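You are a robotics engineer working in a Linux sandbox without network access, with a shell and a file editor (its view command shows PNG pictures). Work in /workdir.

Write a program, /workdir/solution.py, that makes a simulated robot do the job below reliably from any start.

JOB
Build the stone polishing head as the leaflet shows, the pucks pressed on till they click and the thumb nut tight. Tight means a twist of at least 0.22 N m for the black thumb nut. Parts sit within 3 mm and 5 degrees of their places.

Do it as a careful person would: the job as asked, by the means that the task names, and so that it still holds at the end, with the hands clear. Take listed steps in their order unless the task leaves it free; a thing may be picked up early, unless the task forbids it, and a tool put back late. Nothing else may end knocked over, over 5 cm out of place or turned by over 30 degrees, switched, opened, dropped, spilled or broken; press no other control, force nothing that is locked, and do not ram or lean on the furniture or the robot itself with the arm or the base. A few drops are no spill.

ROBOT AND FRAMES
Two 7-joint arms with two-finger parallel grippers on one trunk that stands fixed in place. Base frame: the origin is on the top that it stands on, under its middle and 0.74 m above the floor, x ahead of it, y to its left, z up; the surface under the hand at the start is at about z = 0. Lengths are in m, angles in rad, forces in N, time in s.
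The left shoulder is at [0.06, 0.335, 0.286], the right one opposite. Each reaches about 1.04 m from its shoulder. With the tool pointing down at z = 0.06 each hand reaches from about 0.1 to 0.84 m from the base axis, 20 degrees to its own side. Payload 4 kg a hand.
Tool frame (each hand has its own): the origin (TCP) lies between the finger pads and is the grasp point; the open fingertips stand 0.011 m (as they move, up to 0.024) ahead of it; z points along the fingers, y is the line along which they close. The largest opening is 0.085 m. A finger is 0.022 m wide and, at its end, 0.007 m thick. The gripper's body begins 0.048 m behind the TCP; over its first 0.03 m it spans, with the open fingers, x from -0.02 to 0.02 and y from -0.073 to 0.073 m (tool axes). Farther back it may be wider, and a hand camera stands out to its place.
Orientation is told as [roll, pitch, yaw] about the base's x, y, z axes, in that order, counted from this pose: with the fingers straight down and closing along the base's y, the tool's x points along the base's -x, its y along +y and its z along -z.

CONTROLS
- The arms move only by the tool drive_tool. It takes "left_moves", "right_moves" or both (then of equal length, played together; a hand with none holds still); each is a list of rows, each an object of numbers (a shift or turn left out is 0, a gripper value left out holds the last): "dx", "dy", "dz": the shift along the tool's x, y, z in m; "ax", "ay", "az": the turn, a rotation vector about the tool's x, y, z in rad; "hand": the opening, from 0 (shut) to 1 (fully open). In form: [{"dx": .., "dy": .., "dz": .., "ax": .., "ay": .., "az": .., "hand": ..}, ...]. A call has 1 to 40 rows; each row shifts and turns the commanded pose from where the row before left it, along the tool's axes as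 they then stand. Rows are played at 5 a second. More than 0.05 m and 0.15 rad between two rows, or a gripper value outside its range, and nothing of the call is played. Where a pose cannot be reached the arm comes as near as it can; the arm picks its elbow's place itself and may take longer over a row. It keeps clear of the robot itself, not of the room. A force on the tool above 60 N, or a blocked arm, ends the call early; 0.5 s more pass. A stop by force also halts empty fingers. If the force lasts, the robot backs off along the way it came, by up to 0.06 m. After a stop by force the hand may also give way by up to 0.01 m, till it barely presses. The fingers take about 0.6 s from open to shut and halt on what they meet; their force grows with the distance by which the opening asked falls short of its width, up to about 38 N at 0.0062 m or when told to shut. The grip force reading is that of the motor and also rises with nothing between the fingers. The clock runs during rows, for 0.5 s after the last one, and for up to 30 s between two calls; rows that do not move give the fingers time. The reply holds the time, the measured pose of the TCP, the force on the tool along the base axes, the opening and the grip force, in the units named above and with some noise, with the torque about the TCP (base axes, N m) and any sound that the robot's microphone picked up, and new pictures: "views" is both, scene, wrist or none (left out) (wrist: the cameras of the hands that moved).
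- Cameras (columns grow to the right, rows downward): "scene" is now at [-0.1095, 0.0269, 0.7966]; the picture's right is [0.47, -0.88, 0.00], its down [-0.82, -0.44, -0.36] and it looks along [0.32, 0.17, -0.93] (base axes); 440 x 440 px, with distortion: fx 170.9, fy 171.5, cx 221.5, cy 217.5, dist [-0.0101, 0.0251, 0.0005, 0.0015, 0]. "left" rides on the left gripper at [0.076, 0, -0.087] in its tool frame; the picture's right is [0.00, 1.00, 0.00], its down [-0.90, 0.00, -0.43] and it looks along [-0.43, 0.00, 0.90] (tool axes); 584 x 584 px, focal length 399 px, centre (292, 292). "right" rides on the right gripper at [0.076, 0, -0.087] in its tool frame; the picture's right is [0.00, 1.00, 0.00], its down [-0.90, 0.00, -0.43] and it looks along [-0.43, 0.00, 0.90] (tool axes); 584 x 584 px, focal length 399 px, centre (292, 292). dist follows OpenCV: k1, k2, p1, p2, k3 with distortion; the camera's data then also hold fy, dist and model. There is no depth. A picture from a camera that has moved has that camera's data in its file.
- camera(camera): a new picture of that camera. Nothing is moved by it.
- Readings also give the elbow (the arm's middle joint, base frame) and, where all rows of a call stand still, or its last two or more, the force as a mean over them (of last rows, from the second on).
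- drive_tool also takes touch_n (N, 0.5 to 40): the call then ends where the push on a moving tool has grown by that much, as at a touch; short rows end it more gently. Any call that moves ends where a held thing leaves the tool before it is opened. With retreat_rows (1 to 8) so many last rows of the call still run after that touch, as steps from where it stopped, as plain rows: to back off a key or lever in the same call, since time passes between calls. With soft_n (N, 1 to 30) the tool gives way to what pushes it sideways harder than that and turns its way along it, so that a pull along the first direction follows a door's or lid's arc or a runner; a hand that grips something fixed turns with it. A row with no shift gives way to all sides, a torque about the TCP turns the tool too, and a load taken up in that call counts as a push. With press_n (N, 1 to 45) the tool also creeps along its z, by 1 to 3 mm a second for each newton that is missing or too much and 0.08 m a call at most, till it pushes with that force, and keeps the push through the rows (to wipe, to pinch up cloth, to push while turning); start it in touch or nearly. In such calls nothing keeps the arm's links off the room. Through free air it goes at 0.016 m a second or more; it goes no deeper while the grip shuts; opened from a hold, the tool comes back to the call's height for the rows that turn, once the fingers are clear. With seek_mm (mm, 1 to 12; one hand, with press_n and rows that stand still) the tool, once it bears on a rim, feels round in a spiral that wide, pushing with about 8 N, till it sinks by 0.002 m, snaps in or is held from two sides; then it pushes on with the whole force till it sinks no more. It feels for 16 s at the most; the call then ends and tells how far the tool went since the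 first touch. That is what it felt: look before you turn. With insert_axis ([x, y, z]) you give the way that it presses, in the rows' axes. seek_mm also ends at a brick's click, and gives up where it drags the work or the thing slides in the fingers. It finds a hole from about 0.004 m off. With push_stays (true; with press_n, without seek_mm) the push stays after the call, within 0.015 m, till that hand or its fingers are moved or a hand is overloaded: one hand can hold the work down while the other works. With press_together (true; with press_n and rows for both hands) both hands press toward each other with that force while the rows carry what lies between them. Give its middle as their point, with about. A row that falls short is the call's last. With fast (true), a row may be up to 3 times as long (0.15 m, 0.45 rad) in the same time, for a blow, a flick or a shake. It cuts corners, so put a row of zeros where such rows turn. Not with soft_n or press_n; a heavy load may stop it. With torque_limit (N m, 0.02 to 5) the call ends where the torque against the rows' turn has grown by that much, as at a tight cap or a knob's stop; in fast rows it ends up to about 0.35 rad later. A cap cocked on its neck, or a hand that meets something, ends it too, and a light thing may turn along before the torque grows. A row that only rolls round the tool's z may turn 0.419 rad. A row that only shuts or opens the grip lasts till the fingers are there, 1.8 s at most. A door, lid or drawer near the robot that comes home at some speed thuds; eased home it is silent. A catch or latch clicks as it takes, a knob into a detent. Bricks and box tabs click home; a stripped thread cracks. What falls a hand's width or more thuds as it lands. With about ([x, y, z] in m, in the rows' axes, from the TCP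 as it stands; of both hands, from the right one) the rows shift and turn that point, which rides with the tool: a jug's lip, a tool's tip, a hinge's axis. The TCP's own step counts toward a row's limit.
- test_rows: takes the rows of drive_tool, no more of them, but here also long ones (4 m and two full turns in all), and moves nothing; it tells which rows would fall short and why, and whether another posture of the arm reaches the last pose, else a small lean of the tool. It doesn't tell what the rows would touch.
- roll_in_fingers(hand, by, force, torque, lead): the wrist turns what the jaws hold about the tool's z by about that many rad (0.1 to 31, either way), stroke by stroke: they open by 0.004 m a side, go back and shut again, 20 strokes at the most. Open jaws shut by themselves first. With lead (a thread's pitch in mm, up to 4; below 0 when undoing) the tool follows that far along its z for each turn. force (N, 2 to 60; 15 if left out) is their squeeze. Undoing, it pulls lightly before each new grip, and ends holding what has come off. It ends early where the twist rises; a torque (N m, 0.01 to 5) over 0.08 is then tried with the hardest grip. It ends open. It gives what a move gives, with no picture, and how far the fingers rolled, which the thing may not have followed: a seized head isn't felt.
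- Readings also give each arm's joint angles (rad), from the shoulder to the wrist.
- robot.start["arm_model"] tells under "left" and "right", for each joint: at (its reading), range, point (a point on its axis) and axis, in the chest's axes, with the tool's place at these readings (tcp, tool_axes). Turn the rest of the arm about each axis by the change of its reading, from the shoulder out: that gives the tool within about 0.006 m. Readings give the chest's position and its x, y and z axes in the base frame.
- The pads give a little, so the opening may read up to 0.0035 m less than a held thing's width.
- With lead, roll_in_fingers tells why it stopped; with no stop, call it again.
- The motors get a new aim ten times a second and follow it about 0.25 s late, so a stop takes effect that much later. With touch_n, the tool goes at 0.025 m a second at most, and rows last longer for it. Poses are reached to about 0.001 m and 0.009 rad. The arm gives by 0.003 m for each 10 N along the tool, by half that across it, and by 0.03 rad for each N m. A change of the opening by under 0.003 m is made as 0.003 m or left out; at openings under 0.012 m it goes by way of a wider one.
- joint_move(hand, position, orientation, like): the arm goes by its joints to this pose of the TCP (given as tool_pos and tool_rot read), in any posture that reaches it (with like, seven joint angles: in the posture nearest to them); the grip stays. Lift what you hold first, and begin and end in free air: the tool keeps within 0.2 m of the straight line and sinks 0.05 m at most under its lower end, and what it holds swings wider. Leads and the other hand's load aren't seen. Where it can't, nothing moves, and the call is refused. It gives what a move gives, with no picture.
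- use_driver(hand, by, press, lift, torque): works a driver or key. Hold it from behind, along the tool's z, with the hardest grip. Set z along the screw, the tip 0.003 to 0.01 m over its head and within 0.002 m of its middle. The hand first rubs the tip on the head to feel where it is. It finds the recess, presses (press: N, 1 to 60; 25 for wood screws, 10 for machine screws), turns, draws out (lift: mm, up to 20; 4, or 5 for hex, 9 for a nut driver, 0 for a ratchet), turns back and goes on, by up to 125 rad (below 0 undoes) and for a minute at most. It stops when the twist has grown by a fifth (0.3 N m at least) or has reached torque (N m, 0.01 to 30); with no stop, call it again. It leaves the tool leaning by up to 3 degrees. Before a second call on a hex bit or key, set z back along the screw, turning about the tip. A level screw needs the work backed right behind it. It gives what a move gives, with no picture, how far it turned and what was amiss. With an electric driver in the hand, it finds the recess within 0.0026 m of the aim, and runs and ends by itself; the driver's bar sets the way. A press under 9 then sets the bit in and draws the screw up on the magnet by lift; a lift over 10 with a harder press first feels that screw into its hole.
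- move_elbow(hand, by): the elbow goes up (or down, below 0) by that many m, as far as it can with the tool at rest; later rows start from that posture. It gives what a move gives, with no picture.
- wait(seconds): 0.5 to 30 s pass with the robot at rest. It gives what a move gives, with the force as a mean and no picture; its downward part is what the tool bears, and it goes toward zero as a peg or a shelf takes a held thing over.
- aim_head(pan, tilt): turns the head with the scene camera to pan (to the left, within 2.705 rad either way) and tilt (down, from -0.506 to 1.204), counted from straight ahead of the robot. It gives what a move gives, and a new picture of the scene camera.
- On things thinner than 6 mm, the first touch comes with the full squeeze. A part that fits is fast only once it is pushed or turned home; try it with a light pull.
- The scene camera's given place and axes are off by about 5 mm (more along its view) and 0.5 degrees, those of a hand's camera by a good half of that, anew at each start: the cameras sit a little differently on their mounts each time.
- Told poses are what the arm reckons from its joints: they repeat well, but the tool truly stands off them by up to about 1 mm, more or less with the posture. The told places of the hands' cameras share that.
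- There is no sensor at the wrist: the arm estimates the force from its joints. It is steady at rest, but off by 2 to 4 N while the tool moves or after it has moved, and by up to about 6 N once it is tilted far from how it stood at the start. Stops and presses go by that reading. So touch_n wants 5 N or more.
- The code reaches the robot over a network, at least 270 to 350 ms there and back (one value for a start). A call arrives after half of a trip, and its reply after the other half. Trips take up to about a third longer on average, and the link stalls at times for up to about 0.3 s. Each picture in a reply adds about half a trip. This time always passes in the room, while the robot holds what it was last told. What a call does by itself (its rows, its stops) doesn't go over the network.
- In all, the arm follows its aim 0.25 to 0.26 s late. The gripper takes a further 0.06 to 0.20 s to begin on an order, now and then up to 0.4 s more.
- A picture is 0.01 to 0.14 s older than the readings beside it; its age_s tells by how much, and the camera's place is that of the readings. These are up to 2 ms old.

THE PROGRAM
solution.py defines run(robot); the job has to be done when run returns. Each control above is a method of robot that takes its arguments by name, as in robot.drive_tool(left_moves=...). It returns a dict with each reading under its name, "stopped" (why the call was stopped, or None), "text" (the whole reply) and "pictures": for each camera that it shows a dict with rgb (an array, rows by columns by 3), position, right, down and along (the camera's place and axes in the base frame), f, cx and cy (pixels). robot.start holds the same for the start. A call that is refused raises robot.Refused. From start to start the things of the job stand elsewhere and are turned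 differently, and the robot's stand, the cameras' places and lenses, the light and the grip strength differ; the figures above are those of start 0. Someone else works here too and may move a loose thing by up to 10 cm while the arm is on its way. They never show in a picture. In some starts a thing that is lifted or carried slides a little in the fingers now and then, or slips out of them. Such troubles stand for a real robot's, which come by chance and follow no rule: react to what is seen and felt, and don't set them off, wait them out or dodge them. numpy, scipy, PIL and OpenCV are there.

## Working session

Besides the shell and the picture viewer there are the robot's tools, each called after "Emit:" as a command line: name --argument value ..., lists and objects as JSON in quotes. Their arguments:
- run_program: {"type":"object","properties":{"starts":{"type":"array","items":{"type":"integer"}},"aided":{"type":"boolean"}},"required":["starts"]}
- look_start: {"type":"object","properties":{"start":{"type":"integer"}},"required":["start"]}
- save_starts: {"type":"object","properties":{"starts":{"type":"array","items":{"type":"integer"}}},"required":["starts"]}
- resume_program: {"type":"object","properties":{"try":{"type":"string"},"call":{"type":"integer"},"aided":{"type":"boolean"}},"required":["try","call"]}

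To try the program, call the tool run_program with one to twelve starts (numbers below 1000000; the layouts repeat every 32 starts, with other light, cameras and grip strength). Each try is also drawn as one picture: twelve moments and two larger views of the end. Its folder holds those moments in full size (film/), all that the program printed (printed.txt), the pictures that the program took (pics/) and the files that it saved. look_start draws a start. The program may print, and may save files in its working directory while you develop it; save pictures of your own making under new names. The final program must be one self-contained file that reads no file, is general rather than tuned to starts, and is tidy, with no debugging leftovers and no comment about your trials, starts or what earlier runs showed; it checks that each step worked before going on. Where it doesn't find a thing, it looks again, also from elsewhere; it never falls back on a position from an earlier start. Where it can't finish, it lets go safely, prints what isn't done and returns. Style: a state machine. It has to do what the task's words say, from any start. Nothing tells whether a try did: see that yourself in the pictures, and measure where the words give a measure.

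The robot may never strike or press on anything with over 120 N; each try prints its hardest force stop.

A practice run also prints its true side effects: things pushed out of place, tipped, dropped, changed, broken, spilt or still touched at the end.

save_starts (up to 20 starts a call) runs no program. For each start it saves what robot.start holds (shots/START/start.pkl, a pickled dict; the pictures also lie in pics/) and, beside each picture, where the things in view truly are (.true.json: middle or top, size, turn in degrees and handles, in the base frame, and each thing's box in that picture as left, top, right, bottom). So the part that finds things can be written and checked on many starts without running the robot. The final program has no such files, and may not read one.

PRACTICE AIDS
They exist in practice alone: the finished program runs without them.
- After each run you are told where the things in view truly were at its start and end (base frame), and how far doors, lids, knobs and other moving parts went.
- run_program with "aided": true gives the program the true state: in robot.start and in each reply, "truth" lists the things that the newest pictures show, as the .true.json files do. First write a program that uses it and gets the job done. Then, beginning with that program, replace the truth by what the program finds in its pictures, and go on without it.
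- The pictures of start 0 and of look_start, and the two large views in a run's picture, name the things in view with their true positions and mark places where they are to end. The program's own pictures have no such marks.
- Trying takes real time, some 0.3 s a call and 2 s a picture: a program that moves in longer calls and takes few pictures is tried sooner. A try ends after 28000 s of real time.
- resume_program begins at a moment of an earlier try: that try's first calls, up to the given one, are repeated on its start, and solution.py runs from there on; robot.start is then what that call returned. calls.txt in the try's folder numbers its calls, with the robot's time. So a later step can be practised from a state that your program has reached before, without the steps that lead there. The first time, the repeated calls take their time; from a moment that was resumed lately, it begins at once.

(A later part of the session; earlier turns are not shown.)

```bash
cd /workdir; cat src/e_plan.py
```

```text
# ------------------------------------------------------------------ planning

TILTS = (0.0, -0.1, 0.1, -0.2, 0.2, -0.3, 0.3, -0.42, 0.42, -0.55, 0.55, -0.7)
ALL_ROUND = np.arange(36) * TURN / 36
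HOVER = 0.05  # of the hand over a grasp, for a last look
CARRY = 0.062  # of a carried part's foot over the table
PICK_PLAY, RELEASE_PLAY = 0.012, 0.007  # how much wider than a part the fingers open


def holds(kind):
    """The poses that the hand can take on a part, in the part's frame."""
    flips = (np.pi, 0.0) if kind in (BRUSH, SPLASH) else (0.0,)
    poses = np.array([(0, 0, 0, flip + TURN / 4 * (kind is SPLASH), tilt) for flip in flips for tilt in TILTS])
    heading, tilt = poses[:, 3:].T
    # A tilted pad reaches low with one corner only, so that corner goes to the part's middle.
    poses[:, :2] = [SPLASH_WALL * (kind is SPLASH), 0] - (0.02 * tilt).clip(-0.006, 0.006)[:, None] * direction(heading)
    poses[:, 2] = kind.tips + FINGER_HALF_WIDTH * abs(np.sin(tilt))
    poses[:, :3] -= tip_reach(kind.width) * tool_axes(poses)[..., 2]
    return poses


def turned_poses(place, local, turns):
    """Poses given in a part's frame, for each turn of the part at that place (poses x turns x 5)."""
    yaws = yaw_of(place) + np.asarray(turns)
    x, y, z, heading, tilt = local.T[..., None]
    parts = (place[0, 3] + x * np.cos(yaws) - y * np.sin(yaws), place[1, 3] + x * np.sin(yaws) + y * np.cos(yaws),
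             place[2, 3] + z, heading + yaws, tilt)
    return np.stack(np.broadcast_arrays(*parts), axis=-1)


def alike(poses, pose, shift, turn):
    return ((length(poses[..., :2] - pose[:2]) < shift) & (abs(wrap(poses[..., 3] - pose[3])) < turn)
            & (abs(poses[..., 4] - pose[4]) < turn / 2))


# hold: the hand's pose in the part's frame.  pick and put: its poses at both ends.  step: the step
# that is done, or None if the part is only set down where a better hold on it can be had.
Plan = namedtuple('Plan', 'cost arm thing hold pick put step')


class Planner:
    """Chooses the hand, its poses and its routes."""

    def __init__(self, table):
        self.table = table
        self.failed = []

    def grasps(self, arm, kind, place, local, turns, play, relief):
        """The poses for these holds and turns, and what each costs."""
        poses = turned_poses(place, local, turns)
        costs = arm.costs(poses, hand_points(kind.width + play), relief) + 2 * poses[..., 4] ** 2
        costs += 0.3 * arm.strain(raised(poses, CARRY).reshape(-1, 5)).reshape(costs.shape)
        costs += 3 * excess(poses[..., 4], 0) ** 2  # The camera gets a flat view on that side.
        for failed_arm, pose in self.failed:
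            costs += 1.5 * (failed_arm is arm) * alike(poses, pose, 0.03, 0.4)
        return poses, costs

    def picks(self, arm, kind, place, local, relief):
        turns = np.arange(0, TURN - 0.01, kind.period) if kind.period else ALL_ROUND
        return self.grasps(arm, kind, place, local, turns, PICK_PLAY, relief)

    def puts(self, arm, step, local, relief):
        turns = (0.0,) if step.kind is BRUSH else ALL_ROUND
        poses, costs = self.grasps(arm, step.kind, self.table.disc @ step.site, local, turns, RELEASE_PLAY, relief)
        if step.kind is NUT:  # It needs room for a sixth of a turn.
            costs = np.max([np.roll(costs, k, axis=1) for k in range(7)], axis=0)
        return poses, costs + 3 * poses[..., 4] ** 2

    def plan(self, things, steps, current):
        """The cheapest way to get one of these things nearer to one of these steps, or None."""
        kind, arms = steps[0].kind, self.table.arms
        local, relief = holds(kind), self.table.relief()
        puts = [(arm, step, *self.puts(arm, step, local, relief)) for arm in arms for step in steps]
        finisher, _, _, last_costs = min(puts, key=lambda put: put[3].min())
        plans = []
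        for thing, arm in itertools.product(things, arms):
            picks, costs = self.picks(arm, kind, thing.place, local, self.table.relief(thing))
            costs = costs + 0.4 * (arm is not current) + 3 * (thing.worth < 0.6)
            for _, step, poses, put_costs in (put for put in puts if put[0] is arm):
                totals = costs.min(axis=1) + put_costs.min(axis=1)
                k = totals.argmin()
                plans.append(Plan(totals[k], arm, thing, local[k], picks[k, costs[k].argmin()],
                                  poses[k, put_costs[k].argmin()], step))
            k = costs.min(axis=1).argmin()
            plans.append(Plan(costs[k].min() + last_costs.min() + 1.6, arm, thing, local[k],
                              picks[k, costs[k].argmin()], None, None))
        for plan in sorted(plans, key=lambda plan: plan.cost):
            if plan.cost < np.inf and plan.step is None:
                plan = plan._replace(put=self.set_down(plan, finisher, local[last_costs.min(axis=1).argmin()]))
            if plan.cost < np.inf and plan.put is not None:
                return plan
        return None

    def set_down(self, plan, next_arm, next_hold):
        """A pose at a bare spot where the plan's hand can leave its part and the next hold be taken."""
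        kind, relief = plan.thing.kind, self.table.relief(plan.thing)
        bare = (relief.heights == 0) & ~self.table.unexplained() & self.table.inside(GROUND, 0.02)
        room = cv2.distanceTransform(bare.astype(np.uint8), cv2.DIST_L2, 5)[::10, ::10] * CELL
        spots = GROUND[::10, ::10]
        need = length(kind.shape.points[:, :2]).max() + 0.015
        guess = (40 * excess(need + 0.02, room) + 0.5 * length(spots[..., :2] - plan.pick[:2])
                 + sum(10 * excess(abs(length((spots - arm.shoulder)[..., :2]) - 0.47), 0.14) for arm in (plan.arm, next_arm)))
        best = (np.inf, None)
        for spot_, rough in sorted(zip(spots[room > need], guess[room > need]), key=lambda pair: pair[1])[:60:3]:
            poses, costs = self.grasps(plan.arm, kind, level(*spot_), plan.hold[None], ALL_ROUND, PICK_PLAY, relief)
            _, after = self.grasps(next_arm, kind, level(*spot_), next_hold[None], ALL_ROUND, PICK_PLAY, relief)
            totals = rough + costs[0] + (after[0] if kind is BRUSH else after.min())
            if totals.min() < best[0]:
                best = (totals.min(), poses[0, totals.argmin()])
        return best[1]

    def route(self, arm, goal, floor, points, pivot=(0.0, 0.0)):
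        """Legs of poses that lead to the goal, crossing with the TCP no lower than the floor.

        points (tool frame) have to stay clear.  The hand turns about the pivot, given in the level
        frame of its heading.
        """
        relief = self.table.relief()
        ends = np.array([place_pose(arm.place), goal])
        azimuths = bearing(arm.posture(ends)[1])
        ends[:, 3] = azimuths + wrap(ends[:, 3] - azimuths)
        across = direction(bearing(ends[1, :2] - ends[0, :2]) + TURN / 4)
        best = (np.inf, None)
        for height, bulge in itertools.product((floor, floor + 0.06, 0.24, 0.34), (0, 0.07, -0.07, 0.15, -0.15, 0.28, -0.28)):
            detour = 3 * abs(height - floor) + 2 * abs(bulge)
            if detour >= best[0]:
                continue
            span = np.hypot(length(ends[1, :3] - ends[0, :3]), np.pi * bulge)
            count = int(max(span / 0.038, length(ends[1, 3:] - ends[0, 3:]) / 0.125)) + 1
            shares = np.linspace(0, 1, 3 * count + 1)[:, None]
            first, last = np.maximum(ends, [-np.inf, -np.inf, height, -np.inf, -np.inf])
            poses = first + shares * (last - first)
            swing = pivot[0] * direction(poses[:, 3]) + pivot[1] * direction(poses[:, 3] + TURN / 4)
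            poses[:, :2] += swing[0] + shares * (swing[-1] - swing[0]) - swing + bulge * np.sin(np.pi * shares) * across
            costs = arm.costs(raised(poses, -0.006), points, relief)
            costs[:3] = np.minimum(costs[:3], 5)
            cost = detour + costs.max() + costs.mean()
            if cost < best[0]:
                best = (cost, poses[::3])
        if best[1] is None:
            raise Setback(f'no clear way for the {arm.name} hand')
        legs = np.array_split(best[1][1:], len(best[1]) // 14 + 1)
        if best[1][0, 2] > ends[0, 2] + 0.002:
            legs.insert(0, best[1][:1])
        if best[1][-1, 2] > ends[1, 2] + 0.002:
            legs.append(ends[1:])
        return legs

    def sweep(self, arm, plan):
        """The least and the greatest heading between which the hand can turn with the nut."""
        turns = np.arange(-25, 26) * TURN / 36
        site = level(*(self.table.disc @ plan.step.site)[:3, 3], plan.put[3] - plan.hold[3])
        poses = turned_poses(site, plan.hold[None], turns)[0]
        costs = arm.costs(poses, hand_points(NUT.width + RELEASE_PLAY), self.table.relief())
        good = costs < costs[19:26].max() + 0.35
        low = 25 - np.argmin(np.r_[good[24::-1], False])
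        high = min(25 + np.argmin(np.r_[good[26:], False]), low + 25)
        return poses[[low, high], 3]

    def ready_pose(self, arm, twist=0.0):
        """High over the table, before the arm's own shoulder."""
        return arm.around(-0.4 * arm.side, 0.33, 0.71, twist)

    def rest_pose(self, arm):
        """High up and as far out to the arm's own side as the table reaches."""
        poses = np.array([arm.around(arm.side * azimuth, 0.27, 0.74, tilt=-1.1) for azimuth in np.linspace(0.9, -0.5, 8)])
        outside = ~self.table.inside(poses, 0.13)
        return poses[outside.argmin() if not outside.all() else -1]

    def studies(self, arm, point, distance):
        """Poses from which the camera sees a point from four sides, as far as the arm can take them."""
        relief, chosen = self.table.relief(), []
        azimuth = bearing(point - arm.shoulder)
        for twist, far in ((-2.0, 1.0), (-0.7, 1.25), (0.7, 0.9), (2.0, 1.1)):
            poses = lattice((0,), (0,), (0,), azimuth - twist + np.linspace(-0.5, 0.5, 5), TILTS[:9])
            sight = apply(CAMERA, np.array([0, -0.08, 1]) * distance * far)
            poses[:, :3] = point - tool_axes(poses) @ sight
            costs = arm.costs(raised(poses, -0.01), hand_points(FULL_OPENING), relief) + 3 * poses[:, 4] ** 2
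            if costs.min() < 3:
                chosen.append(poses[costs.argmin()])
        return chosen

    def viewpoint(self, current, tried):
        """The arm and pose from which the camera would clear up the most doubt."""
        table, best = self.table, (0.0, None, None)
        doubt = (table.doubt * table.inside(GROUND, -0.06) * (table.heights() == 0))[::8, ::8]
        keep = doubt > 0.02 * doubt.max()
        points, doubt = GROUND[::8, ::8][keep], doubt[keep]
        doubt = doubt * (np.min([length((points - arm.shoulder)[:, :2]) for arm in table.arms], axis=0) < 0.85)
        for arm in table.arms:
            poses = np.array([arm.around(azimuth, radius, 0.62, twist) for azimuth, radius, twist in
                              lattice(np.linspace(-1.8, 1.8, 13), (0.28, 0.42, 0.58), np.linspace(-2.2, 2.2, 6))])
            for pose, cost in zip(poses, arm.costs(poses, hand_points(FULL_OPENING), table.relief())):
                if cost > 1.5 or any(alike(pose, other, 0.08, 0.6) for other in tried):
                    continue
                camera = pose_place(pose) @ CAMERA
                local = apply(inverse(camera), points)
                right, down = (local[:, :2] / np.maximum(local[:, 2:], 0.01)).T
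                shown = (abs(right) < 0.62) & (down > -0.62) & (down < 0.25) & (length(local) < 0.65)
                for foot in [np.zeros(2)] + [other.shoulder[:2] for other in table.arms]:
                    rays, to_foot = points[:, :2] - camera[:2, 3], foot - camera[:2, 3]
                    nearest = (rays @ to_foot / (length(rays) ** 2 + 1e-9)).clip(0, 1)
                    shown &= length(nearest[:, None] * rays - to_foot) > 0.07
                gain = (doubt * shown / length(local) ** 2).sum() * (1.0 if arm is current else 0.6)
                if gain > best[0]:
                    best = (gain, arm, pose)
        return best[1:]
```

```bash
cd /workdir; cat src/f_job.py
```

```text
# ------------------------------------------------------------- state machine

MOST_SETBACKS = 14  # while one part is on its way; searches and set-downs count too
TIGHT = 0.3  # N m: the twist that the nut has to bear, with a margin for the reading


class Job:
    """Each state is a method that does one stage of the work and returns the next state."""

    def __init__(self, robot):
        self.body = Body(robot)
        self.table = Table(self.body.arms)
        self.planner = Planner(self.table)
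        self.todo = list(STEPS)
        self.arm = None  # the arm at work; the other one is parked
        self.plan = None
        self.held = None  # the place of the held part in the tool frame
        self.held_share = 0.0  # how well its edges fitted at the grasp
        self.seat = 0.0  # the height at which it should come to bear
        self.viewpoints = []
        self.setbacks = 0

    # Helpers.

    @property
    def kind(self):
        return self.plan.thing.kind

    @property
    def part(self):
        return self.arm.place @ self.held

    def count_setback(self):
        self.setbacks += 1
        return self.setbacks > MOST_SETBACKS

    def use(self, arm):
        if arm is not self.arm:
            self.park()
            self.arm = arm
            arm.jump(self.planner.ready_pose(arm))

    def park(self):
        if self.arm is not None:
            self.go(self.planner.ready_pose(self.arm))
            self.arm.jump(self.planner.rest_pose(self.arm))
            self.arm = None

    def go(self, pose):
        """Takes the empty hand to a pose."""
        self.arm.follow(self.planner.route(self.arm, pose, CARRY + 0.03, hand_points(self.arm.opening)))

    def look(self):
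        """Takes a picture and brings the map of the table up to date with it."""
        view = self.arm.look()
        self.table.map_wood(view)
        self.table.note(view, PARTS)
        return view

    def has_grip(self):
        return self.kind.squeeze + 0.0006 < self.arm.opening and abs(self.arm.opening - self.kind.width) < 0.0035

    def check_grip(self):
        if not self.has_grip():
            raise Setback(f'the {self.kind.name} is not between the fingers')

    def find_in_hand(self, view, span, sigma):
        """Measures how the part lies in the fingers; x is the hand's heading and z is up.  Gives the fit."""
        tool = self.arm.place
        frame = level(*tool[:3, 3], place_pose(tool)[3])
        local = inverse(frame) @ self.part
        squash = np.diag([1, self.arm.opening / RING.width if self.kind is RING else 1, 1, 1])
        found = fit(view, Shape().add(self.kind.shape, squash @ local), frame, span, sigma)
        return Fit(inverse(tool) @ found.place @ local, found.share)

    def track_in_hand(self, view):
        """Follows a part that slides in the fingers, which it mostly does under its own weight."""
        self.check_grip()
        found = self.find_in_hand(view, (0, 0, 0.007, 0, 0, 0), (0.0001, 0.0003, 0.005, 0.002, 0.006, 0.002))
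        if found.share < 0.7 * self.held_share:
            loose = self.find_in_hand(view, (0.008, 0, 0.008, 0, 0.2, 0), (0.005, 0.001, 0.005, 0.01, 0.2, 0.01))
            found = loose if loose.share > found.share + 0.2 else found
        if found.share < 0.25:
            raise Setback(f'the {self.kind.name} sits badly in the fingers')
        self.held = found.place

    def find_disc(self, view, clear=None):
        """Gives the disc's place as this view has it."""
        found = fit(view, self.table.head, self.table.disc, (0.003, 0.003, 0.0015, 0, 0, 0),
                    (0.003, 0.003, 0.001, 0.002, 0.002, 0.02), clear)
        if found.share < 0.35:
            raise Setback('the drive disc is not where it was')
        self.table.disc = level(*found.place[:2, 3], 0, yaw_of(found.place))
        return found.place

    def bring(self, goal, height):
        """Shifts and turns the hand till the part is level and that high over a place."""
        yaw = yaw_of(goal if self.kind is BRUSH else self.part)
        self.arm.move(level(*goal[:2, 3], height, yaw) @ inverse(self.held), pace=0.012)

    def let_go(self):
        self.held = None
        self.arm.grip(self.kind.width + RELEASE_PLAY)
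        self.arm.rise(HOVER)

    # States.

    def survey(self):
        """Looks all round from high up with both hands, and maps the table and what lies on it."""
        arms = sorted(self.body.arms, key=lambda arm: arm.side * arm.place[1, 3])
        for arm in arms:
            arm.rise(max(0.36 - arm.place[2, 3], 0))
        for arm in arms:
            arm.jump(self.planner.ready_pose(arm, -2.35))
        views = []
        for arm in arms:
            pictures = [arm.picture()]
            for twist in (-0.78, 0.78, 2.35):
                arm.move(pose_place(self.planner.ready_pose(arm, twist)))
                pictures.append(arm.picture())
            arm.tone = wood_tone([picture for picture, _ in pictures])
            views += [arm.view(*picture) for picture in pictures]
        for view in views:
            self.table.map_wood(view)
        self.table.map_furniture()
        for view in views:
            self.table.note(view, (DISC,))
        self.table.adopt_disc()
        for view in views:
            self.table.note(view, PARTS)
        for arm in arms:
            arm.jump(self.planner.rest_pose(arm))
        return self.choose

    def choose(self):
        """Plans how to get the next part of the leaflet to its place."""
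        if not self.todo:
            return self.finish
        if self.table.disc is None:
            return self.search
        kind = self.todo[0].kind
        self.plan = self.planner.plan(self.table.all_of(kind), [step for step in self.todo if step.kind is kind],
                                      self.arm)
        if self.plan is None:
            return self.search
        self.use(self.plan.arm)
        return self.approach if self.arm.calibrated else self.calibrate

    def search(self):
        """Looks from a new side at where a missing thing is most likely to be."""
        arm, pose = self.planner.viewpoint(self.arm, self.viewpoints)
        if self.count_setback() or arm is None:
            return self.give_up
        self.viewpoints.append(pose)
        self.use(arm)
        self.go(pose)
        view = self.look()
        if self.table.disc is None:
            self.table.note(view, (DISC,))
            self.table.adopt_disc()
        return self.choose

    def calibrate(self):
        """Finds how the camera sits on this hand from views of one thing from several sides."""
        thing = self.plan.thing if self.plan.step is None else Thing(DISC, self.table.disc, 0)
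        shape, turn = self.table.head if thing.kind is DISC else thing.kind.shape, 0.1 * bool(thing.kind.period)
        views, places = [], []
        for pose in self.planner.studies(self.arm, thing.place[:3, 3], 0.12 + thing.kind.radius):
            self.go(pose)
            view = self.arm.look()
            found = fit_at_any_depth(view, thing.kind, shape, thing.place)
            if found.share > 0.45:
                views.append(view)
                places.append(found.place)
        if len(views) >= 2:
            mount, place, share = calibrate(views, shape, places, thing.place, (0.01, 0.01, 0.0003, 0.002, 0.002, turn))
            if share > 0.45:
                self.arm.mount, self.arm.calibrated = mount, True
                place = level(*place[:2, 3], thing.place[2, 3], yaw_of(place))
                if thing.kind is DISC:
                    self.table.disc = place
                else:
                    self.table.add(thing._replace(place=place))
                return self.choose
        self.table.lose(thing)
        raise Setback(f'the {thing.kind.name} is not where it was')

    def approach(self):
        """Takes the hand over the part, and makes sure of the part's place from there."""
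        thing, kind = self.plan.thing, self.kind
        self.arm.grip(kind.width + PICK_PLAY)
        self.go(raised(self.plan.pick, HOVER))
        view = self.look()
        turn = 0.15 * bool(kind.period)
        score, place = match(view, kind.shape, thing.place, 0.012, 0.001, np.unique([-turn, 0, turn]), least=0.2)
        if kind is NUT:
            place = best_turn(view, kind.shape, place, kind.period)
        found = fit(view, kind.shape, place, (0.002, 0.002, 0, 0, 0, turn), (0.003, 0.003, 0, 0, 0, turn))
        if score < 0.4 or found.share < 0.35:
            self.table.lose(thing)
            self.table.note(view, (kind,))
            raise Setback(f'the {kind.name} is not where it was')
        pick = place_pose(found.place @ inverse(thing.place) @ pose_place(self.plan.pick))
        thing = Thing(kind, found.place, score * found.share / length(found.place[:3, 3] - view.eye))
        self.table.add(thing)
        if self.arm.costs(pick, hand_points(kind.width + PICK_PLAY), self.table.relief(thing)) == np.inf:
            raise Setback(f'there is no room for this hold on the {kind.name}')
        self.plan = self.plan._replace(thing=thing, pick=pick)
        return self.grasp

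    def grasp(self):
        arm, kind, pick = self.arm, self.kind, self.plan.pick
        arm.move(pose_place(raised(pick, HOVER - 0.01)))
        if arm.lower(arm.place[2, 3] - pick[2] - 0.003):
            self.planner.failed.append((arm, pick))
            raise Setback(f'the fingers met something on the way to the {kind.name}')
        arm.move(pose_place(pick))
        arm.grip(kind.squeeze)
        self.check_grip()
        self.held = inverse(arm.place) @ pose_place(pick) @ inverse(pose_place(self.plan.hold))
        self.held, self.held_share = self.find_in_hand(arm.look(), (0.002, 0.002, 0, 0, 0, 0),
                                                       (0.001, 0.002, 0, 0, 0, 0.02 * bool(kind.period)))
        self.table.remove(self.plan.thing)
        return self.carry

    def carry(self):
        hold = self.plan.hold
        goal = np.r_[self.plan.put[:2], CARRY + hold[2], self.plan.put[3:]]
        points = np.vstack([hand_points(self.kind.width), apply(self.held, self.kind.shape.points[::2])])
        pivot = apply(level(yaw=-hold[3]), -hold[:3])[:2]
        self.arm.rise(0.02)
        self.arm.follow(self.planner.route(self.arm, goal, goal[2], points, pivot))
        self.check_grip()
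        return self.set_down if self.plan.step is None else self.align

    def set_down(self):
        """Leaves the part on a bare spot, from where it can be taken to its place."""
        self.track_in_hand(self.arm.look())
        self.bring(self.part, 0.03)
        self.arm.lower(0.033)
        if self.part[2, 3] > 0.004:
            raise Setback(f'the {self.kind.name} met something over the table')
        self.table.add(Thing(self.kind, level(*self.part[:2, 3], 0, yaw_of(self.part)), self.plan.thing.worth))
        self.let_go()
        return self.give_up if self.count_setback() else self.choose

    def align(self):
        """Brings the part just over its place, judging both from the same pictures."""
        step = self.plan.step
        for _ in range(6):
            view = self.arm.look()
            self.track_in_hand(view)
            goal = self.find_disc(view, view.without(self.part, self.kind.shape.corners(), 4)) @ step.site
            height = goal[2, 3] - step.site[2, 3] + step.entry + 0.003
            miss, low = length(goal[:2, 3] - self.part[:2, 3]), abs(self.part[2, 3] - height) < 0.002
            if low and miss < 0.0005:
                break
            if miss > 0.002:
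                self.bring(goal, max(self.part[2, 3], height))
            self.bring(goal, height)
            if low and miss < 0.001:
                break
        self.seat = goal[2, 3] - step.site[2, 3] + step.stop
        return self.insert

    def insert(self):
        """Lowers the part into its place, feeling for the way in if it is caught."""
        self.arm.lower(self.part[2, 3] - self.seat + 0.005, pace=0.002)
        print('   gap %.1f' % ((self.part[2, 3] - self.seat) * 1000), end='')
        if self.part[2, 3] > self.seat + 0.0015:
            self.arm.seek(12)
            print(' seek %.1f' % ((self.part[2, 3] - self.seat) * 1000), end='')
        if self.part[2, 3] > self.seat + 0.0024:
            raise Setback(f'the {self.kind.name} did not go in')
        return {PUCK.name: self.click, NUT.name: self.screw}.get(self.kind.name, self.release)

    def click(self):
        """Presses the puck home: in the grip, and if that slides, with the fingertips from above."""
        if self.arm.press(30):
            return self.release
        self.let_go()
        return self.tamp

    def tamp(self):
        """Pushes the part home from above with the fingertips."""
        self.arm.grip(0.022)
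        self.arm.lower(HOVER)
        clicked = self.arm.press(36 if self.kind is PUCK else 10)
        print('   tamp', self.kind.name, clicked)
        self.arm.rise(HOVER - 0.01)
        self.arm.grip(self.kind.width + RELEASE_PLAY)
        return self.check

    def screw(self):
        """Turns the nut down stroke by stroke till it is tight."""
        arm, start, centre = self.arm, self.arm.place, self.part[:2, 3]
        travel = self.plan.step.stop - self.plan.step.site[2, 3]
        low, high = self.planner.sweep(arm, self.plan) - self.plan.put[3] + wrap(self.plan.put[3] - place_pose(start)[3])
        angle, turned, firm = 0.0, 0.0, 0
        while turned < 11 * TURN:
            arm.move(level(z=-0.0025) @ arm.place)
            before, stroke = place_pose(arm.place)[3], low - angle
            end = level(*centre, stroke / TURN * THREAD_PITCH, stroke) @ level(*-centre) @ arm.place
            if arm.swing(centre, stroke, end, torque_limit=0.4)['stopped']:
                stroke = (place_pose(arm.place)[3] - before - 0.3) % -TURN + 0.3 - 0.08
                arm.swing(centre, -0.08)
            else:
                arm.move(level(z=0.0025) @ arm.place)
            angle, turned = angle + stroke, turned - stroke
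            twist = arm.twist()
            arm.grip(NUT.width + RELEASE_PLAY)
            twist -= arm.twist()
            firm = firm + 1 if twist > TIGHT else 0
            print('   stroke %.2f %.2f' % (turned / TURN, twist), np.round(arm.place[2, 3] * 1000, 1), end='')
            if firm == 2:
                return self.release
            back = (high - angle + 0.02) // NUT.period * NUT.period if angle < low + 0.6 else 0.0
            angle += back
            sunk = min(turned / TURN * THREAD_PITCH, travel - 0.002)
            arm.swing(centre, back, level(*centre, -sunk, angle) @ level(*-centre) @ start)
            arm.grip(NUT.squeeze)
            self.check_grip()
        raise Setback('the thumb nut does not get tight')

    def release(self):
        self.let_go()
        return self.check

    def check(self):
        """Makes sure from a picture that the part sits in its place."""
        step, view = self.plan.step, self.arm.look()
        disc = self.find_disc(view, view.without(self.table.disc @ step.site, self.kind.shape.corners(), 4))
        site = disc @ step.site
        if self.kind is NUT:
            site = best_turn(view, NUT.shape, site, NUT.period)
        clear = view.clear
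        found = fit(view, self.kind.shape, site, (0.003, 0.003, 0, 0, 0, 0), (0.003, 0.003, 0, 0, 0, 0), clear)
        print('   check', self.kind.name[:2], round(found.share, 2), np.round(difference(site, found.place)[:2] * 1000, 1))
        if self.kind is RING and found.share < 0.45 and not self.count_setback() and self.setbacks < 3:
            return self.tamp
        self.table.head.add(self.kind.shape, inverse(disc) @ site)
        self.todo = [other for other in self.todo if other is not step]
        self.setbacks, self.viewpoints = 0, []
        return self.choose

    def recover(self):
        """Gets the hand clear after a setback; a part that it still holds goes back to the table."""
        if self.count_setback():
            return self.give_up
        if self.arm is None:
            return self.choose
        if self.held is not None and self.has_grip():
            self.planner.failed.append((self.arm, self.plan.put))
            self.plan = self.plan._replace(put=self.plan.pick, step=None)
            return self.carry
        dropped, self.held = self.held is not None, None
        if dropped:
            self.table.suspect(self.arm.place[:3, 3])
        self.arm.grip(self.arm.opening + 0.006)
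        self.arm.rise(max(CARRY + 0.03 - self.arm.place[2, 3], 0))
        return self.search if dropped else self.choose

    def give_up(self):
        print('Not done:', ', '.join(step.kind.name for step in self.todo))
        return None

    def finish(self):
        self.park()
        print('The polishing head is built.')
        return None


def run(robot):
    job = Job(robot)
    state = job.survey
    while state is not None:
        try:
            state = state()
        except Setback as setback:
            print(f'{state.__name__}: {setback}')
            state = job.recover
```

```bash
cd /workdir/dev; cat harness.py build.py ed.py ev.py calls.py show.py lib.py; ls ../runs
```

```text
import pickle as _pickle, time as _time, traceback as _tb
_plain_run=run
_EV=[]
class _Spy:
    def __init__(s,robot):
        s._r=robot; s.start=robot.start; s.Refused=robot.Refused; s._log=[]; s._keep('start',{},robot.start)
    def _keep(s,name,kw,r):
        c={k:v for k,v in r.items() if k!='pictures'}
        c['pictures']={n:{k:v for k,v in p.items() if k!='rgb'} for n,p in (r.get('pictures') or {}).items()}
        s._log.append((name,kw,c))
    def __getattr__(s,name):
        f=getattr(s._r,name)
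        def g(**kw):
            r=f(**kw); s._keep(name,kw,r); return r
        return g
def _snap(job):
    t=job.table; p=job.plan
    return dict(arm=job.arm and job.arm.name, held=job.held, disc=t.disc, things=[(x.kind.name,x.place,x.worth) for x in t.things],
        leaflets=t.leaflets, outline=t.outline, mounts={a.name:a.mount for a in t.arms}, tones={a.name:a.tone for a in t.arms},
        todo=[[i for i,y in enumerate(STEPS) if y is x][0] for x in job.todo],
        plan=p and dict(cost=p.cost,arm=p.arm.name,kind=p.thing.kind.name,place=p.thing.place,hold=p.hold,pick=p.pick,put=p.put,
                        step=None if p.step is None else [i for i,y in enumerate(STEPS) if y is p.step][0]))
def _trace(name):
    f=getattr(Job,name)
    def g(self):
        _EV.append(('state',len(SPY._log),name,_snap(self)))
        try: return f(self)
        except Setback as e:
            _EV.append(('setback',len(SPY._log),name,str(e))); raise
    g.__name__=name; setattr(Job,name,g)
_src=[n for n in Job.__dict__]
for _n in _src[_src.index('survey'):]:
    if callable(Job.__dict__[_n]) and not _n.startswith('_'): _trace(_n)
_fit=fit
def fit(view,shape,place,span,sigma,clear=None):
    r=_fit(view,shape,place,span,sigma,clear)
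    import sys as _s
    _EV.append(('fit',len(SPY._log),_s._getframe(1).f_code.co_name,(r.share,difference(place,r.place)))); return r
def run(robot):
    global SPY
    SPY=spy=_Spy(robot); t=_time.process_time()
    try: _plain_run(spy)
    except Exception: print(_tb.format_exc()[-1200:])
    finally:
        _pickle.dump(spy._log,open('log.pkl','wb')); _pickle.dump(_EV,open('ev.pkl','wb'))
        print('calls',len(spy._log),'pics',sum(len(c['pictures']) for _,_,c in spy._log),'cpu %.0f'%(_time.process_time()-t))
import sys,glob
txt=''.join(open(f).read() for f in sorted(glob.glob('/workdir/src/*.py')))
for extra in sys.argv[1:]: txt+='\n\n'+open(f'/workdir/dev/{extra}.py').read()
open('/workdir/solution.py','w').write(txt); compile(txt,'solution.py','exec'); print(txt.count('\n'),'lines')
import glob
def sub(old,new,count=1):
    hits=[f for f in glob.glob('/workdir/src/*.py') if old in open(f).read()]
    assert len(hits)==1,(hits,old[:80]); t=open(hits[0]).read(); assert count!=1 or t.count(old)==1,('many',old[:80])
    open(hits[0],'w').write(t.replace(old,new))
def between(start,end,new):
    hits=[f for f in glob.glob('/workdir/src/*.py') if start in open(f).read()]
    assert len(hits)==1,(hits,start); t=open(hits[0]).read(); a=t.index(start); b=t.index(end,a+len(start)) if end else len(t)
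    open(hits[0],'w').write(t[:a]+new+t[b:])
from lib import *
run=sys.argv[1]; a=int(sys.argv[2]) if len(sys.argv)>2 else 0; b=int(sys.argv[3]) if len(sys.argv)>3 else 10**6
skip=('_enter','fit_at_any_depth')
line=''
for kind,n,name,d in events(run):
    if not a<=n<=b: continue
    if kind=='state':
        if name=='choose': print(line); line=''
        p=d['plan']
        line+=f' {name}@{n}'
        if name=='approach': line+=f"[{p['kind']} {p['arm'][0]} step {p['step']} c{p['cost']:.1f} t{p['hold'][4]:.2f} at {np.round(p['place'][:2,3],3)}]"
    elif kind=='setback': line+=f' !!{d}!!'
    elif name not in skip: line+=' (%s %.2f %s)'%({'find_in_hand':'h','find_disc':'d'}.get(name,''),d[0],','.join('%.1f'%v for v in d[1][:3 if name[:4]=='find' else 2]*1000))
print(line)
from lib import *
run=sys.argv[1];a,b=map(int,sys.argv[2:4]); L=load(run); E=events(run); ST=[e for e in E if e[0]=='state']
for i in range(a,min(b+1,len(L))):
    n,kw,r=L[i]; st=[e for e in ST if e[1]<=i][-1]
    h=kw.get('hand') or ('left' if 'left_moves' in kw else 'right'); rows=kw.get(h+'_moves',[])
    o={k:v for k,v in kw.items() if not k.endswith('_moves') and k not in('hand','like','orientation','position')}
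    tool_=tool(r,h); near=[t for t in tr(r) if t['name'] in NAMES and t['name']!='drive disc' and np.hypot(*(np.array(t['centre'][:2])-tool_[:2,3]))<(0.13 if 'splash' in t['name'] else 0.035)]
    print(i,st[2],n[:5],h[0],len(rows),o or '',('g%.1f'%(rows[0]['hand']*85) if rows and 'hand' in rows[0] else ''),'t%.0f'%r['clock'],np.round(S.place_pose(tool_)*[1e3,1e3,1e3,1,1],2).tolist(),'F',r[h+'_ft_force'],'Tz',r[h+'_torque'][2],'w%.1f'%(r[h+'_grip_width']*1e3),(r.get('stopped') or '')[:110],[l for l in r['text'].split('\n') if 'heard' in l or 'out of reach' in l] or '',
      [(t['name'][-5:],t['centre'],t['yaw'],t['tilt']) for t in near] if r['pictures'] else '')
"""show.py run from to [cols scale px]: pictures with the job's beliefs drawn in"""
from lib import *
run=sys.argv[1];a,b=map(int,sys.argv[2:4]); cols=int(sys.argv[4]) if len(sys.argv)>4 else 3; sc=float(sys.argv[5]) if len(sys.argv)>5 else 1.0; px=int(sys.argv[6]) if len(sys.argv)>6 else 0
L=load(run);E=events(run); ims=[]; ST=[e for e in E if e[0]=='state']
for i in pics(L,a,b+1):
    r=L[i][2]; h=list(r['pictures'])[0]; v=view_at(L,E,i); cur=[e for e in ST if e[1]<=i][-1]; nxt=([e for e in ST if e[1]>i] or [cur])[0][3]; d=cur[3]; items=[]
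    if nxt['disc'] is not None:
        head=S.disc_shape()
        for k,st in enumerate(S.STEPS):
            if k not in nxt['todo']: head.add(st.kind.shape,st.site)
        items.append((head,nxt['disc']))
    c=None
    if d['held'] is not None:
        hp=tool(r,h)@(nxt['held'] if nxt['held'] is not None else d['held']); items.append((KIND[d['plan']['kind']].shape,hp)); c=tool(r,h)[:3,3]
    else: items+=[(KIND[n].shape,p) for n,p,w in nxt['things']]
    if c is None: c=tool(r,h)[:3,3]-[0,0,0.05]
    im=draw(v,items,sc,(c,px) if px else None); cv2.putText(im,f'{i} {cur[2]}',(3,16),0,0.6,(0,255,255),2); ims.append(im)
mont(ims,'m.png',cols)
import glob,sys,types,pickle,json
import numpy as np,cv2
S=types.ModuleType('S')
for f in sorted(glob.glob('/workdir/src/*.py')): exec(compile(open(f).read(),f,'exec'),S.__dict__)
sys.path.insert(0,'/workdir/dev')
from mont import mont
np.set_printoptions(suppress=True,precision=4,linewidth=170)
def tool(r,h): return S.make_place(r[h+'_tool_pos'],S.Rotation.from_euler('xyz',r[h+'_tool_rot']).as_matrix()@np.diag([-1.,1,-1]))
def mkview(p,r,h,tone=None,mount=np.zeros(6),margin=14):
    v=S.View(p,S.wood_tone([p]) if tone is None else tone,mount)
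    if h!='scene': v.clear=v.without(tool(r,h),S.finger_pieces(r[h+'_grip_width']),margin)
    return v
def draw(v,items,scale=1.0,crop=None,mask=True,gamma=0.75):
    im=(255*(v.rgb[...,::-1]/255)**gamma).astype('u1').copy()
    if mask: im[cv2.morphologyEx(v.clear.astype('u1'),cv2.MORPH_GRADIENT,np.ones((2,2)))>0]=(255,0,255)
    im=cv2.resize(im,None,fx=scale,fy=scale,interpolation=cv2.INTER_CUBIC)
    for k,(sh,pl) in enumerate(items):
        e=S.Edges(v,sh,pl)
        for u in v.project(S.apply(pl,e.points)): cv2.circle(im,tuple(np.round(((u+.5)*scale-.5)*16).astype(int)),int(9*scale**.5),[(0,255,255),(255,255,0),(0,0,255)][k%3],-1,cv2.LINE_AA,shift=4)
    if crop is not None:
        c=v.project(crop[0]);im=cv2.getRectSubPix(im,(int(crop[1]*scale),)*2,(float(c[0]*scale),float(c[1]*scale)))
    return im[::-1,::-1].copy()
NAMES={'red cushion ring':'RING','green polishing puck':'PUCK','blue brush block':'BRUSH','brass clamp washer':'WASHER','black thumb nut':'NUT','yellow splash ring':'SPLASH','drive disc':'DISC'}
def truth(things):
    out=[]
    for t in things:
        if t['name'] in NAMES:
            k=getattr(S,NAMES[t['name']]);y=np.radians(t['yaw']);pl=S.level(*t['centre'][:2],t['foot_top_z'][0],y)
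            if k is S.BRUSH: pl=pl@S.level(0.0135)
            if k is S.DISC: pl=pl@S.level(yaw=np.pi/2)
            out.append((k,pl))
    return out
def rdir(run):
    a,_,b=str(run).partition(':'); return glob.glob(f'/workdir/runs/{int(a):03d}_start{b or "*"}')[0]
def load(run):
    d=rdir(run); log=pickle.load(open(d+'/log.pkl','rb'))
    files={h:sorted(glob.glob(d+f'/pics/*_{h}.png')) for h in ('left','right','scene')}; n={h:0 for h in files}; cur={}; out=[]
    for name,kw,c in log:
        for h,p in c['pictures'].items():
            p['file']=files[h][n[h]] if n[h]<len(files[h]) else None; n[h]+=1
        cur={**cur,**c}; out.append((name,kw,cur))
    return out
def pic(r,h):
    p=dict(r['pictures'][h]); p['rgb']=cv2.imread(p['file'])[...,::-1].copy(); return p
def events(run):
    return pickle.load(open(rdir(run)+'/ev.pkl','rb'))
KIND={k.name:k for k in (S.DISC,)+S.PARTS}
def tr(r):
    t=r.get('truth') or []
    return t['things'] if isinstance(t,dict) else t
def snap_at(E,n):
    return [e for e in E if e[0]=='state' and e[1]<=n][-1][3]
def view_at(L,E,i,mount=None,tone=None):
    """the view of the call with index i (0-based in the log)"""
    r=L[i][2]; h=list(r['pictures'])[0]; later=[e[3] for e in E if e[0]=='state' and e[3]['tones'][h] is not None]
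    d=snap_at(E,i); m=d['mounts'][h] if mount is None else mount
    return mkview(pic(r,h),r,h,later[0]['tones'][h] if later else None,m,4 if np.any(m) else 16)
def pics(L,a=1,b=10**6): return [i for i in range(a,min(b,len(L))) if L[i][2]['pictures']]
def true_places(r):
    """(kind, place, tilt_deg) for the truth of one reply; the tilt's direction is unknown"""
    out=[]
    for t in tr(r):
        if t['name'] in NAMES:
            k=getattr(S,NAMES[t['name']]); H={'RING':10,'PUCK':22,'BRUSH':34,'WASHER':9,'NUT':16,'SPLASH':28,'DISC':43}[NAMES[t['name']]]/1000
            pl=S.level(*t['centre'][:2],(t['foot_top_z'][0]+t['foot_top_z'][1])/2-H/2,np.radians(t['yaw']))
            if k is S.BRUSH: pl=pl@S.level(0.0135)
            if k is S.DISC: pl=pl@S.level(yaw=np.pi/2)
            out.append((k,pl,t['tilt']))
    return out
002_start1
004_start0
005_start0
006_start3
007_start18
008_start18
009_start18
010_start18
011_start0
011_start18
012_start0
013_start18
014_start0
014_start11
014_start2
014_start27
```

View /workdir/start0/pics/000_scene.png

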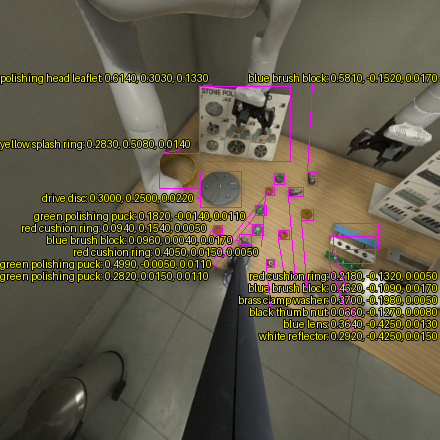

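```bash
cd /workdir/dev; cat ../runs/014_start0/printed.txt | cut -c1-200; python3 ev.py 14:0 | cut -c1-700
```

```text
grasp: the cushion ring is not between the fingers
   gap 7.2 seek -2.7   check cu 0.71 [0.5 0.1]
grasp: the cushion ring is not between the fingers
approach: the cushion ring is not where it was
   gap -0.0   check cu 0.73 [-0.7  0.5]
grasp: the cushion ring is not between the fingers
carry: the cushion ring is not between the fingers
Not done: cushion ring, puck, puck, puck, brush block, brush block, brush block, washer, thumb nut, splash ring
calls 170 pics 43 cpu 34
 survey@1
 choose@21 calibrate@22
 choose@33 approach@33[cushion ring r step 2 c0.0 t0.00 at [0.098 0.153]] ( 0.89 0.2,2.1) grasp@38 !!the cushion ring is not between the fingers!! recover@42
 choose@44 approach@44[cushion ring r step 2 c0.0 t0.00 at [0.095 0.154]] ( 0.93 -0.2,2.3) grasp@48 (h 0.59 -0.0,-0.8,0.0) carry@53 align@56 (h 0.64 0.0,0.0,-0.3) (d 0.77 -0.1,0.5,0.1) (h 0.63 0.0,0.0,0.2) (d 0.81 -0.1,-0.2,0.4) insert@59 release@61 check@63 (d 0.75 0.1,0.3,0.2) ( 0.71 0.5,0.1)
 choose@64 approach@64[cushion ring r step 0 c0.0 t0.00 at [0.408 0.017]] ( 0.92 1.3,1.7) grasp@69 !!the cushion ring is not between the fingers!! recover@73
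 choose@75 approach@75[cushion ring r step 0 c0.0 t0.00 at [0.406 0.015]] ( 0.21 -1.2,1.5) !!the cushion ring is not where it was!! recover@79
 choose@81 approach@81[cushion ring r step 0 c0.0 t0.00 at [ 0.357 -0.034]] ( 0.94 1.9,1.2) grasp@85 (h 0.68 -0.2,0.0,0.0) carry@90 align@93 (h 0.79 -0.0,0.1,0.6) (d 0.80 -0.2,-0.4,0.5) (h 0.75 -0.0,-0.1,-0.0) (d 0.75 0.2,0.2,0.3) insert@97 release@98 check@100 (d 0.84 -0.0,-0.2,0.4) ( 0.73 -0.7,0.5)
 choose@101 approach@101[cushion ring r step 1 c0.5 t0.10 at [ 0.221 -0.131]] ( 0.92 1.1,1.7) grasp@106 !!the cushion ring is not between the fingers!! recover@110
 choose@112 approach@112[cushion ring r step 1 c0.5 t0.10 at [ 0.219 -0.132]] ( 0.90 2.0,1.6) grasp@116 (h 0.70 0.0,-0.6,0.0) carry@121 !!the cushion ring is not between the fingers!! recover@125 search@127
 choose@130 search@130
 choose@134 search@134
 choose@137 search@137
 choose@140 search@140
 choose@146 search@146
 choose@149 search@149
 choose@152 search@152
 choose@155 search@155
 choose@160 search@160
 choose@163 search@163
 choose@166 search@166
 choose@170 search@170 give_up@170
```

```bash
cd /workdir/dev; python3 calls.py 14:0 38 53 | cut -c1-260;  python3 calls.py 14:0 116 130 | cut -c1-300
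```

```text
38 grasp drive r 2   t125 [95.1, 153.8, 63.5, 1.57, -0.0] F [-1.5, -1.2, 0.0] Tz 0.13 w55.9   
39 grasp drive r 11 {'touch_n': 8.0}  t128 [95.1, 153.8, 27.6, 1.57, -0.0] F [0.4, 1.0, -0.1] Tz -0.01 w55.9   
40 grasp drive r 2   t129 [94.4, 153.9, 23.7, 1.56, 0.0] F [-0.2, 0.1, -0.7] Tz 0.03 w55.9   
41 grasp drive r 1  g41.0 t131 [94.8, 154.2, 24.2, 1.56, 0.0] F [1.2, 0.0, 0.4] Tz -0.01 w38.9   
42 recover drive r 1  g44.9 t132 [94.7, 154.1, 23.9, 1.56, 0.0] F [0.3, -0.3, -0.9] Tz 0.0 w45.5   
43 recover drive r 6   t134 [94.6, 154.2, 92.5, 1.56, 0.0] F [0.4, 0.3, -2.1] Tz -0.18 w45.5   
44 approach drive r 1  g56.0 t136 [94.6, 154.1, 92.1, 1.56, 0.0] F [0.4, 0.3, -2.1] Tz -0.19 w55.7   
45 approach drive r 2   t137 [94.6, 154.2, 92.1, 1.57, 0.0] F [0.6, 0.8, -2.5] Tz -0.28 w55.7   
46 approach drive r 2   t139 [94.8, 153.0, 73.9, 1.57, -0.0] F [-0.2, -1.0, -1.0] Tz -0.2 w55.7   
47 approach drive r 1 {'views': 'wrist'}  t140 [94.8, 153.2, 74.2, 1.57, -0.01] F [-0.2, -1.0, -1.0] Tz -0.19 w55.7   [(' ring', [0.094, 0.154, 0.005], 43.0, 0)]
48 grasp drive r 2   t141 [95.0, 153.8, 64.1, 1.57, -0.0] F [0.6, -0.9, -1.1] Tz -0.13 w55.7   
49 grasp drive r 11 {'touch_n': 8.0}  t144 [95.4, 154.3, 26.7, 1.57, 0.0] F [-0.1, 1.1, -0.3] Tz -0.13 w55.7   
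50 grasp drive r 2   t146 [95.3, 154.3, 24.2, 1.57, 0.0] F [0.8, 0.8, -0.5] Tz -0.15 w55.7   
51 grasp drive r 1  g41.0 t147 [95.3, 154.2, 24.3, 1.57, -0.01] F [0.2, 1.1, -0.5] Tz -0.17 w42.1   
52 grasp drive r 1 {'views': 'wrist'}  t148 [95.3, 154.2, 24.2, 1.57, -0.01] F [0.2, 1.1, -0.5] Tz -0.17 w42.1   [(' ring', [0.095, 0.154, 0.005], 43.0, 0)]
53 carry drive r 3   t150 [95.3, 154.9, 44.3, 1.57, -0.01] F [1.5, -0.9, 0.1] Tz -0.17 w42.1   
116 grasp drive r 2   t256 [219.1, -134.0, 65.0, 0.88, 0.1] F [0.2, 0.6, -0.4] Tz -0.01 w56.4   
117 grasp drive r 11 {'touch_n': 8.0}  t259 [219.1, -133.2, 27.6, 0.88, 0.1] F [-1.6, 0.8, -1.3] Tz 0.1 w56.4   
118 grasp drive r 2   t260 [218.4, -133.8, 25.2, 0.88, 0.1] F [-0.7, 0.1, -1.2] Tz 0.0 w56.4   
119 grasp drive r 1  g41.0 t262 [218.6, -133.9, 24.7, 0.88, 0.1] F [-0.8, 0.5, -0.3] Tz -0.08 w43.2 stopped in row 1 (right hand): the held thing left the tool; the commanded pose is now the measured one  
120 grasp drive r 1 {'views': 'wrist'}  t263 [218.7, -133.9, 24.7, 0.88, 0.1] F [-0.9, 0.4, -0.5] Tz -0.05 w41.6   [(' ring', [0.218, -0.134, 0.005], 35.0, 0)]
121 carry drive r 3   t265 [218.3, -134.2, 44.8, 0.88, 0.1] F [-1.2, 0.2, -1.4] Tz -0.35 w41.6   
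122 carry drive r 2   t266 [218.1, -134.0, 87.5, 0.88, 0.1] F [0.9, -0.3, -0.8] Tz -0.37 w41.6   
123 carry drive r 8   t268 [243.3, 105.7, 86.1, 1.73, 0.1] F [1.9, 1.1, -1.1] Tz -0.19 w41.6   
124 carry drive r 7   t271 [265.3, 310.3, 88.2, 2.46, 0.1] F [0.2, 0.6, -0.2] Tz -0.32 w41.6   
125 recover drive r 1  g47.6 t272 [265.7, 309.8, 87.7, 2.46, 0.1] F [0.0, -0.2, -1.2] Tz -0.28 w47.6   
126 recover drive r 2   t273 [265.7, 309.5, 91.9, 2.46, 0.1] F [1.1, -0.7, -0.5] Tz -0.26 w47.6   
127 search drive r 9   t276 [268.5, 211.0, 311.0, -2.88, 0.0] F [-0.4, -0.5, -0.8] Tz -0.44 w47.6   
128 search move_ r 0 {'by': 0.2}  t278 [268.8, 211.0, 310.2, -2.88, -0.0] F [0.9, 1.4, -0.6] Tz -0.42 w47.6  ['right hand out of reach, approached as far as the arm can: row 1'] 
129 search drive r 1 {'views': 'wrist'}  t279 [268.8, 211.0, 310.3, -2.88, -0.0] F [0.8, 1.4, -0.7] Tz -0.41 w47.6   [(' ring', [0.266, 0.188, 0.023], 16.0, 0)]
130 search drive r 12   t283 [358.8, 139.4, 310.6, 2.02, 0.0] F [0.7, -0.5, 0.2] Tz -0.3 w47.6   
```

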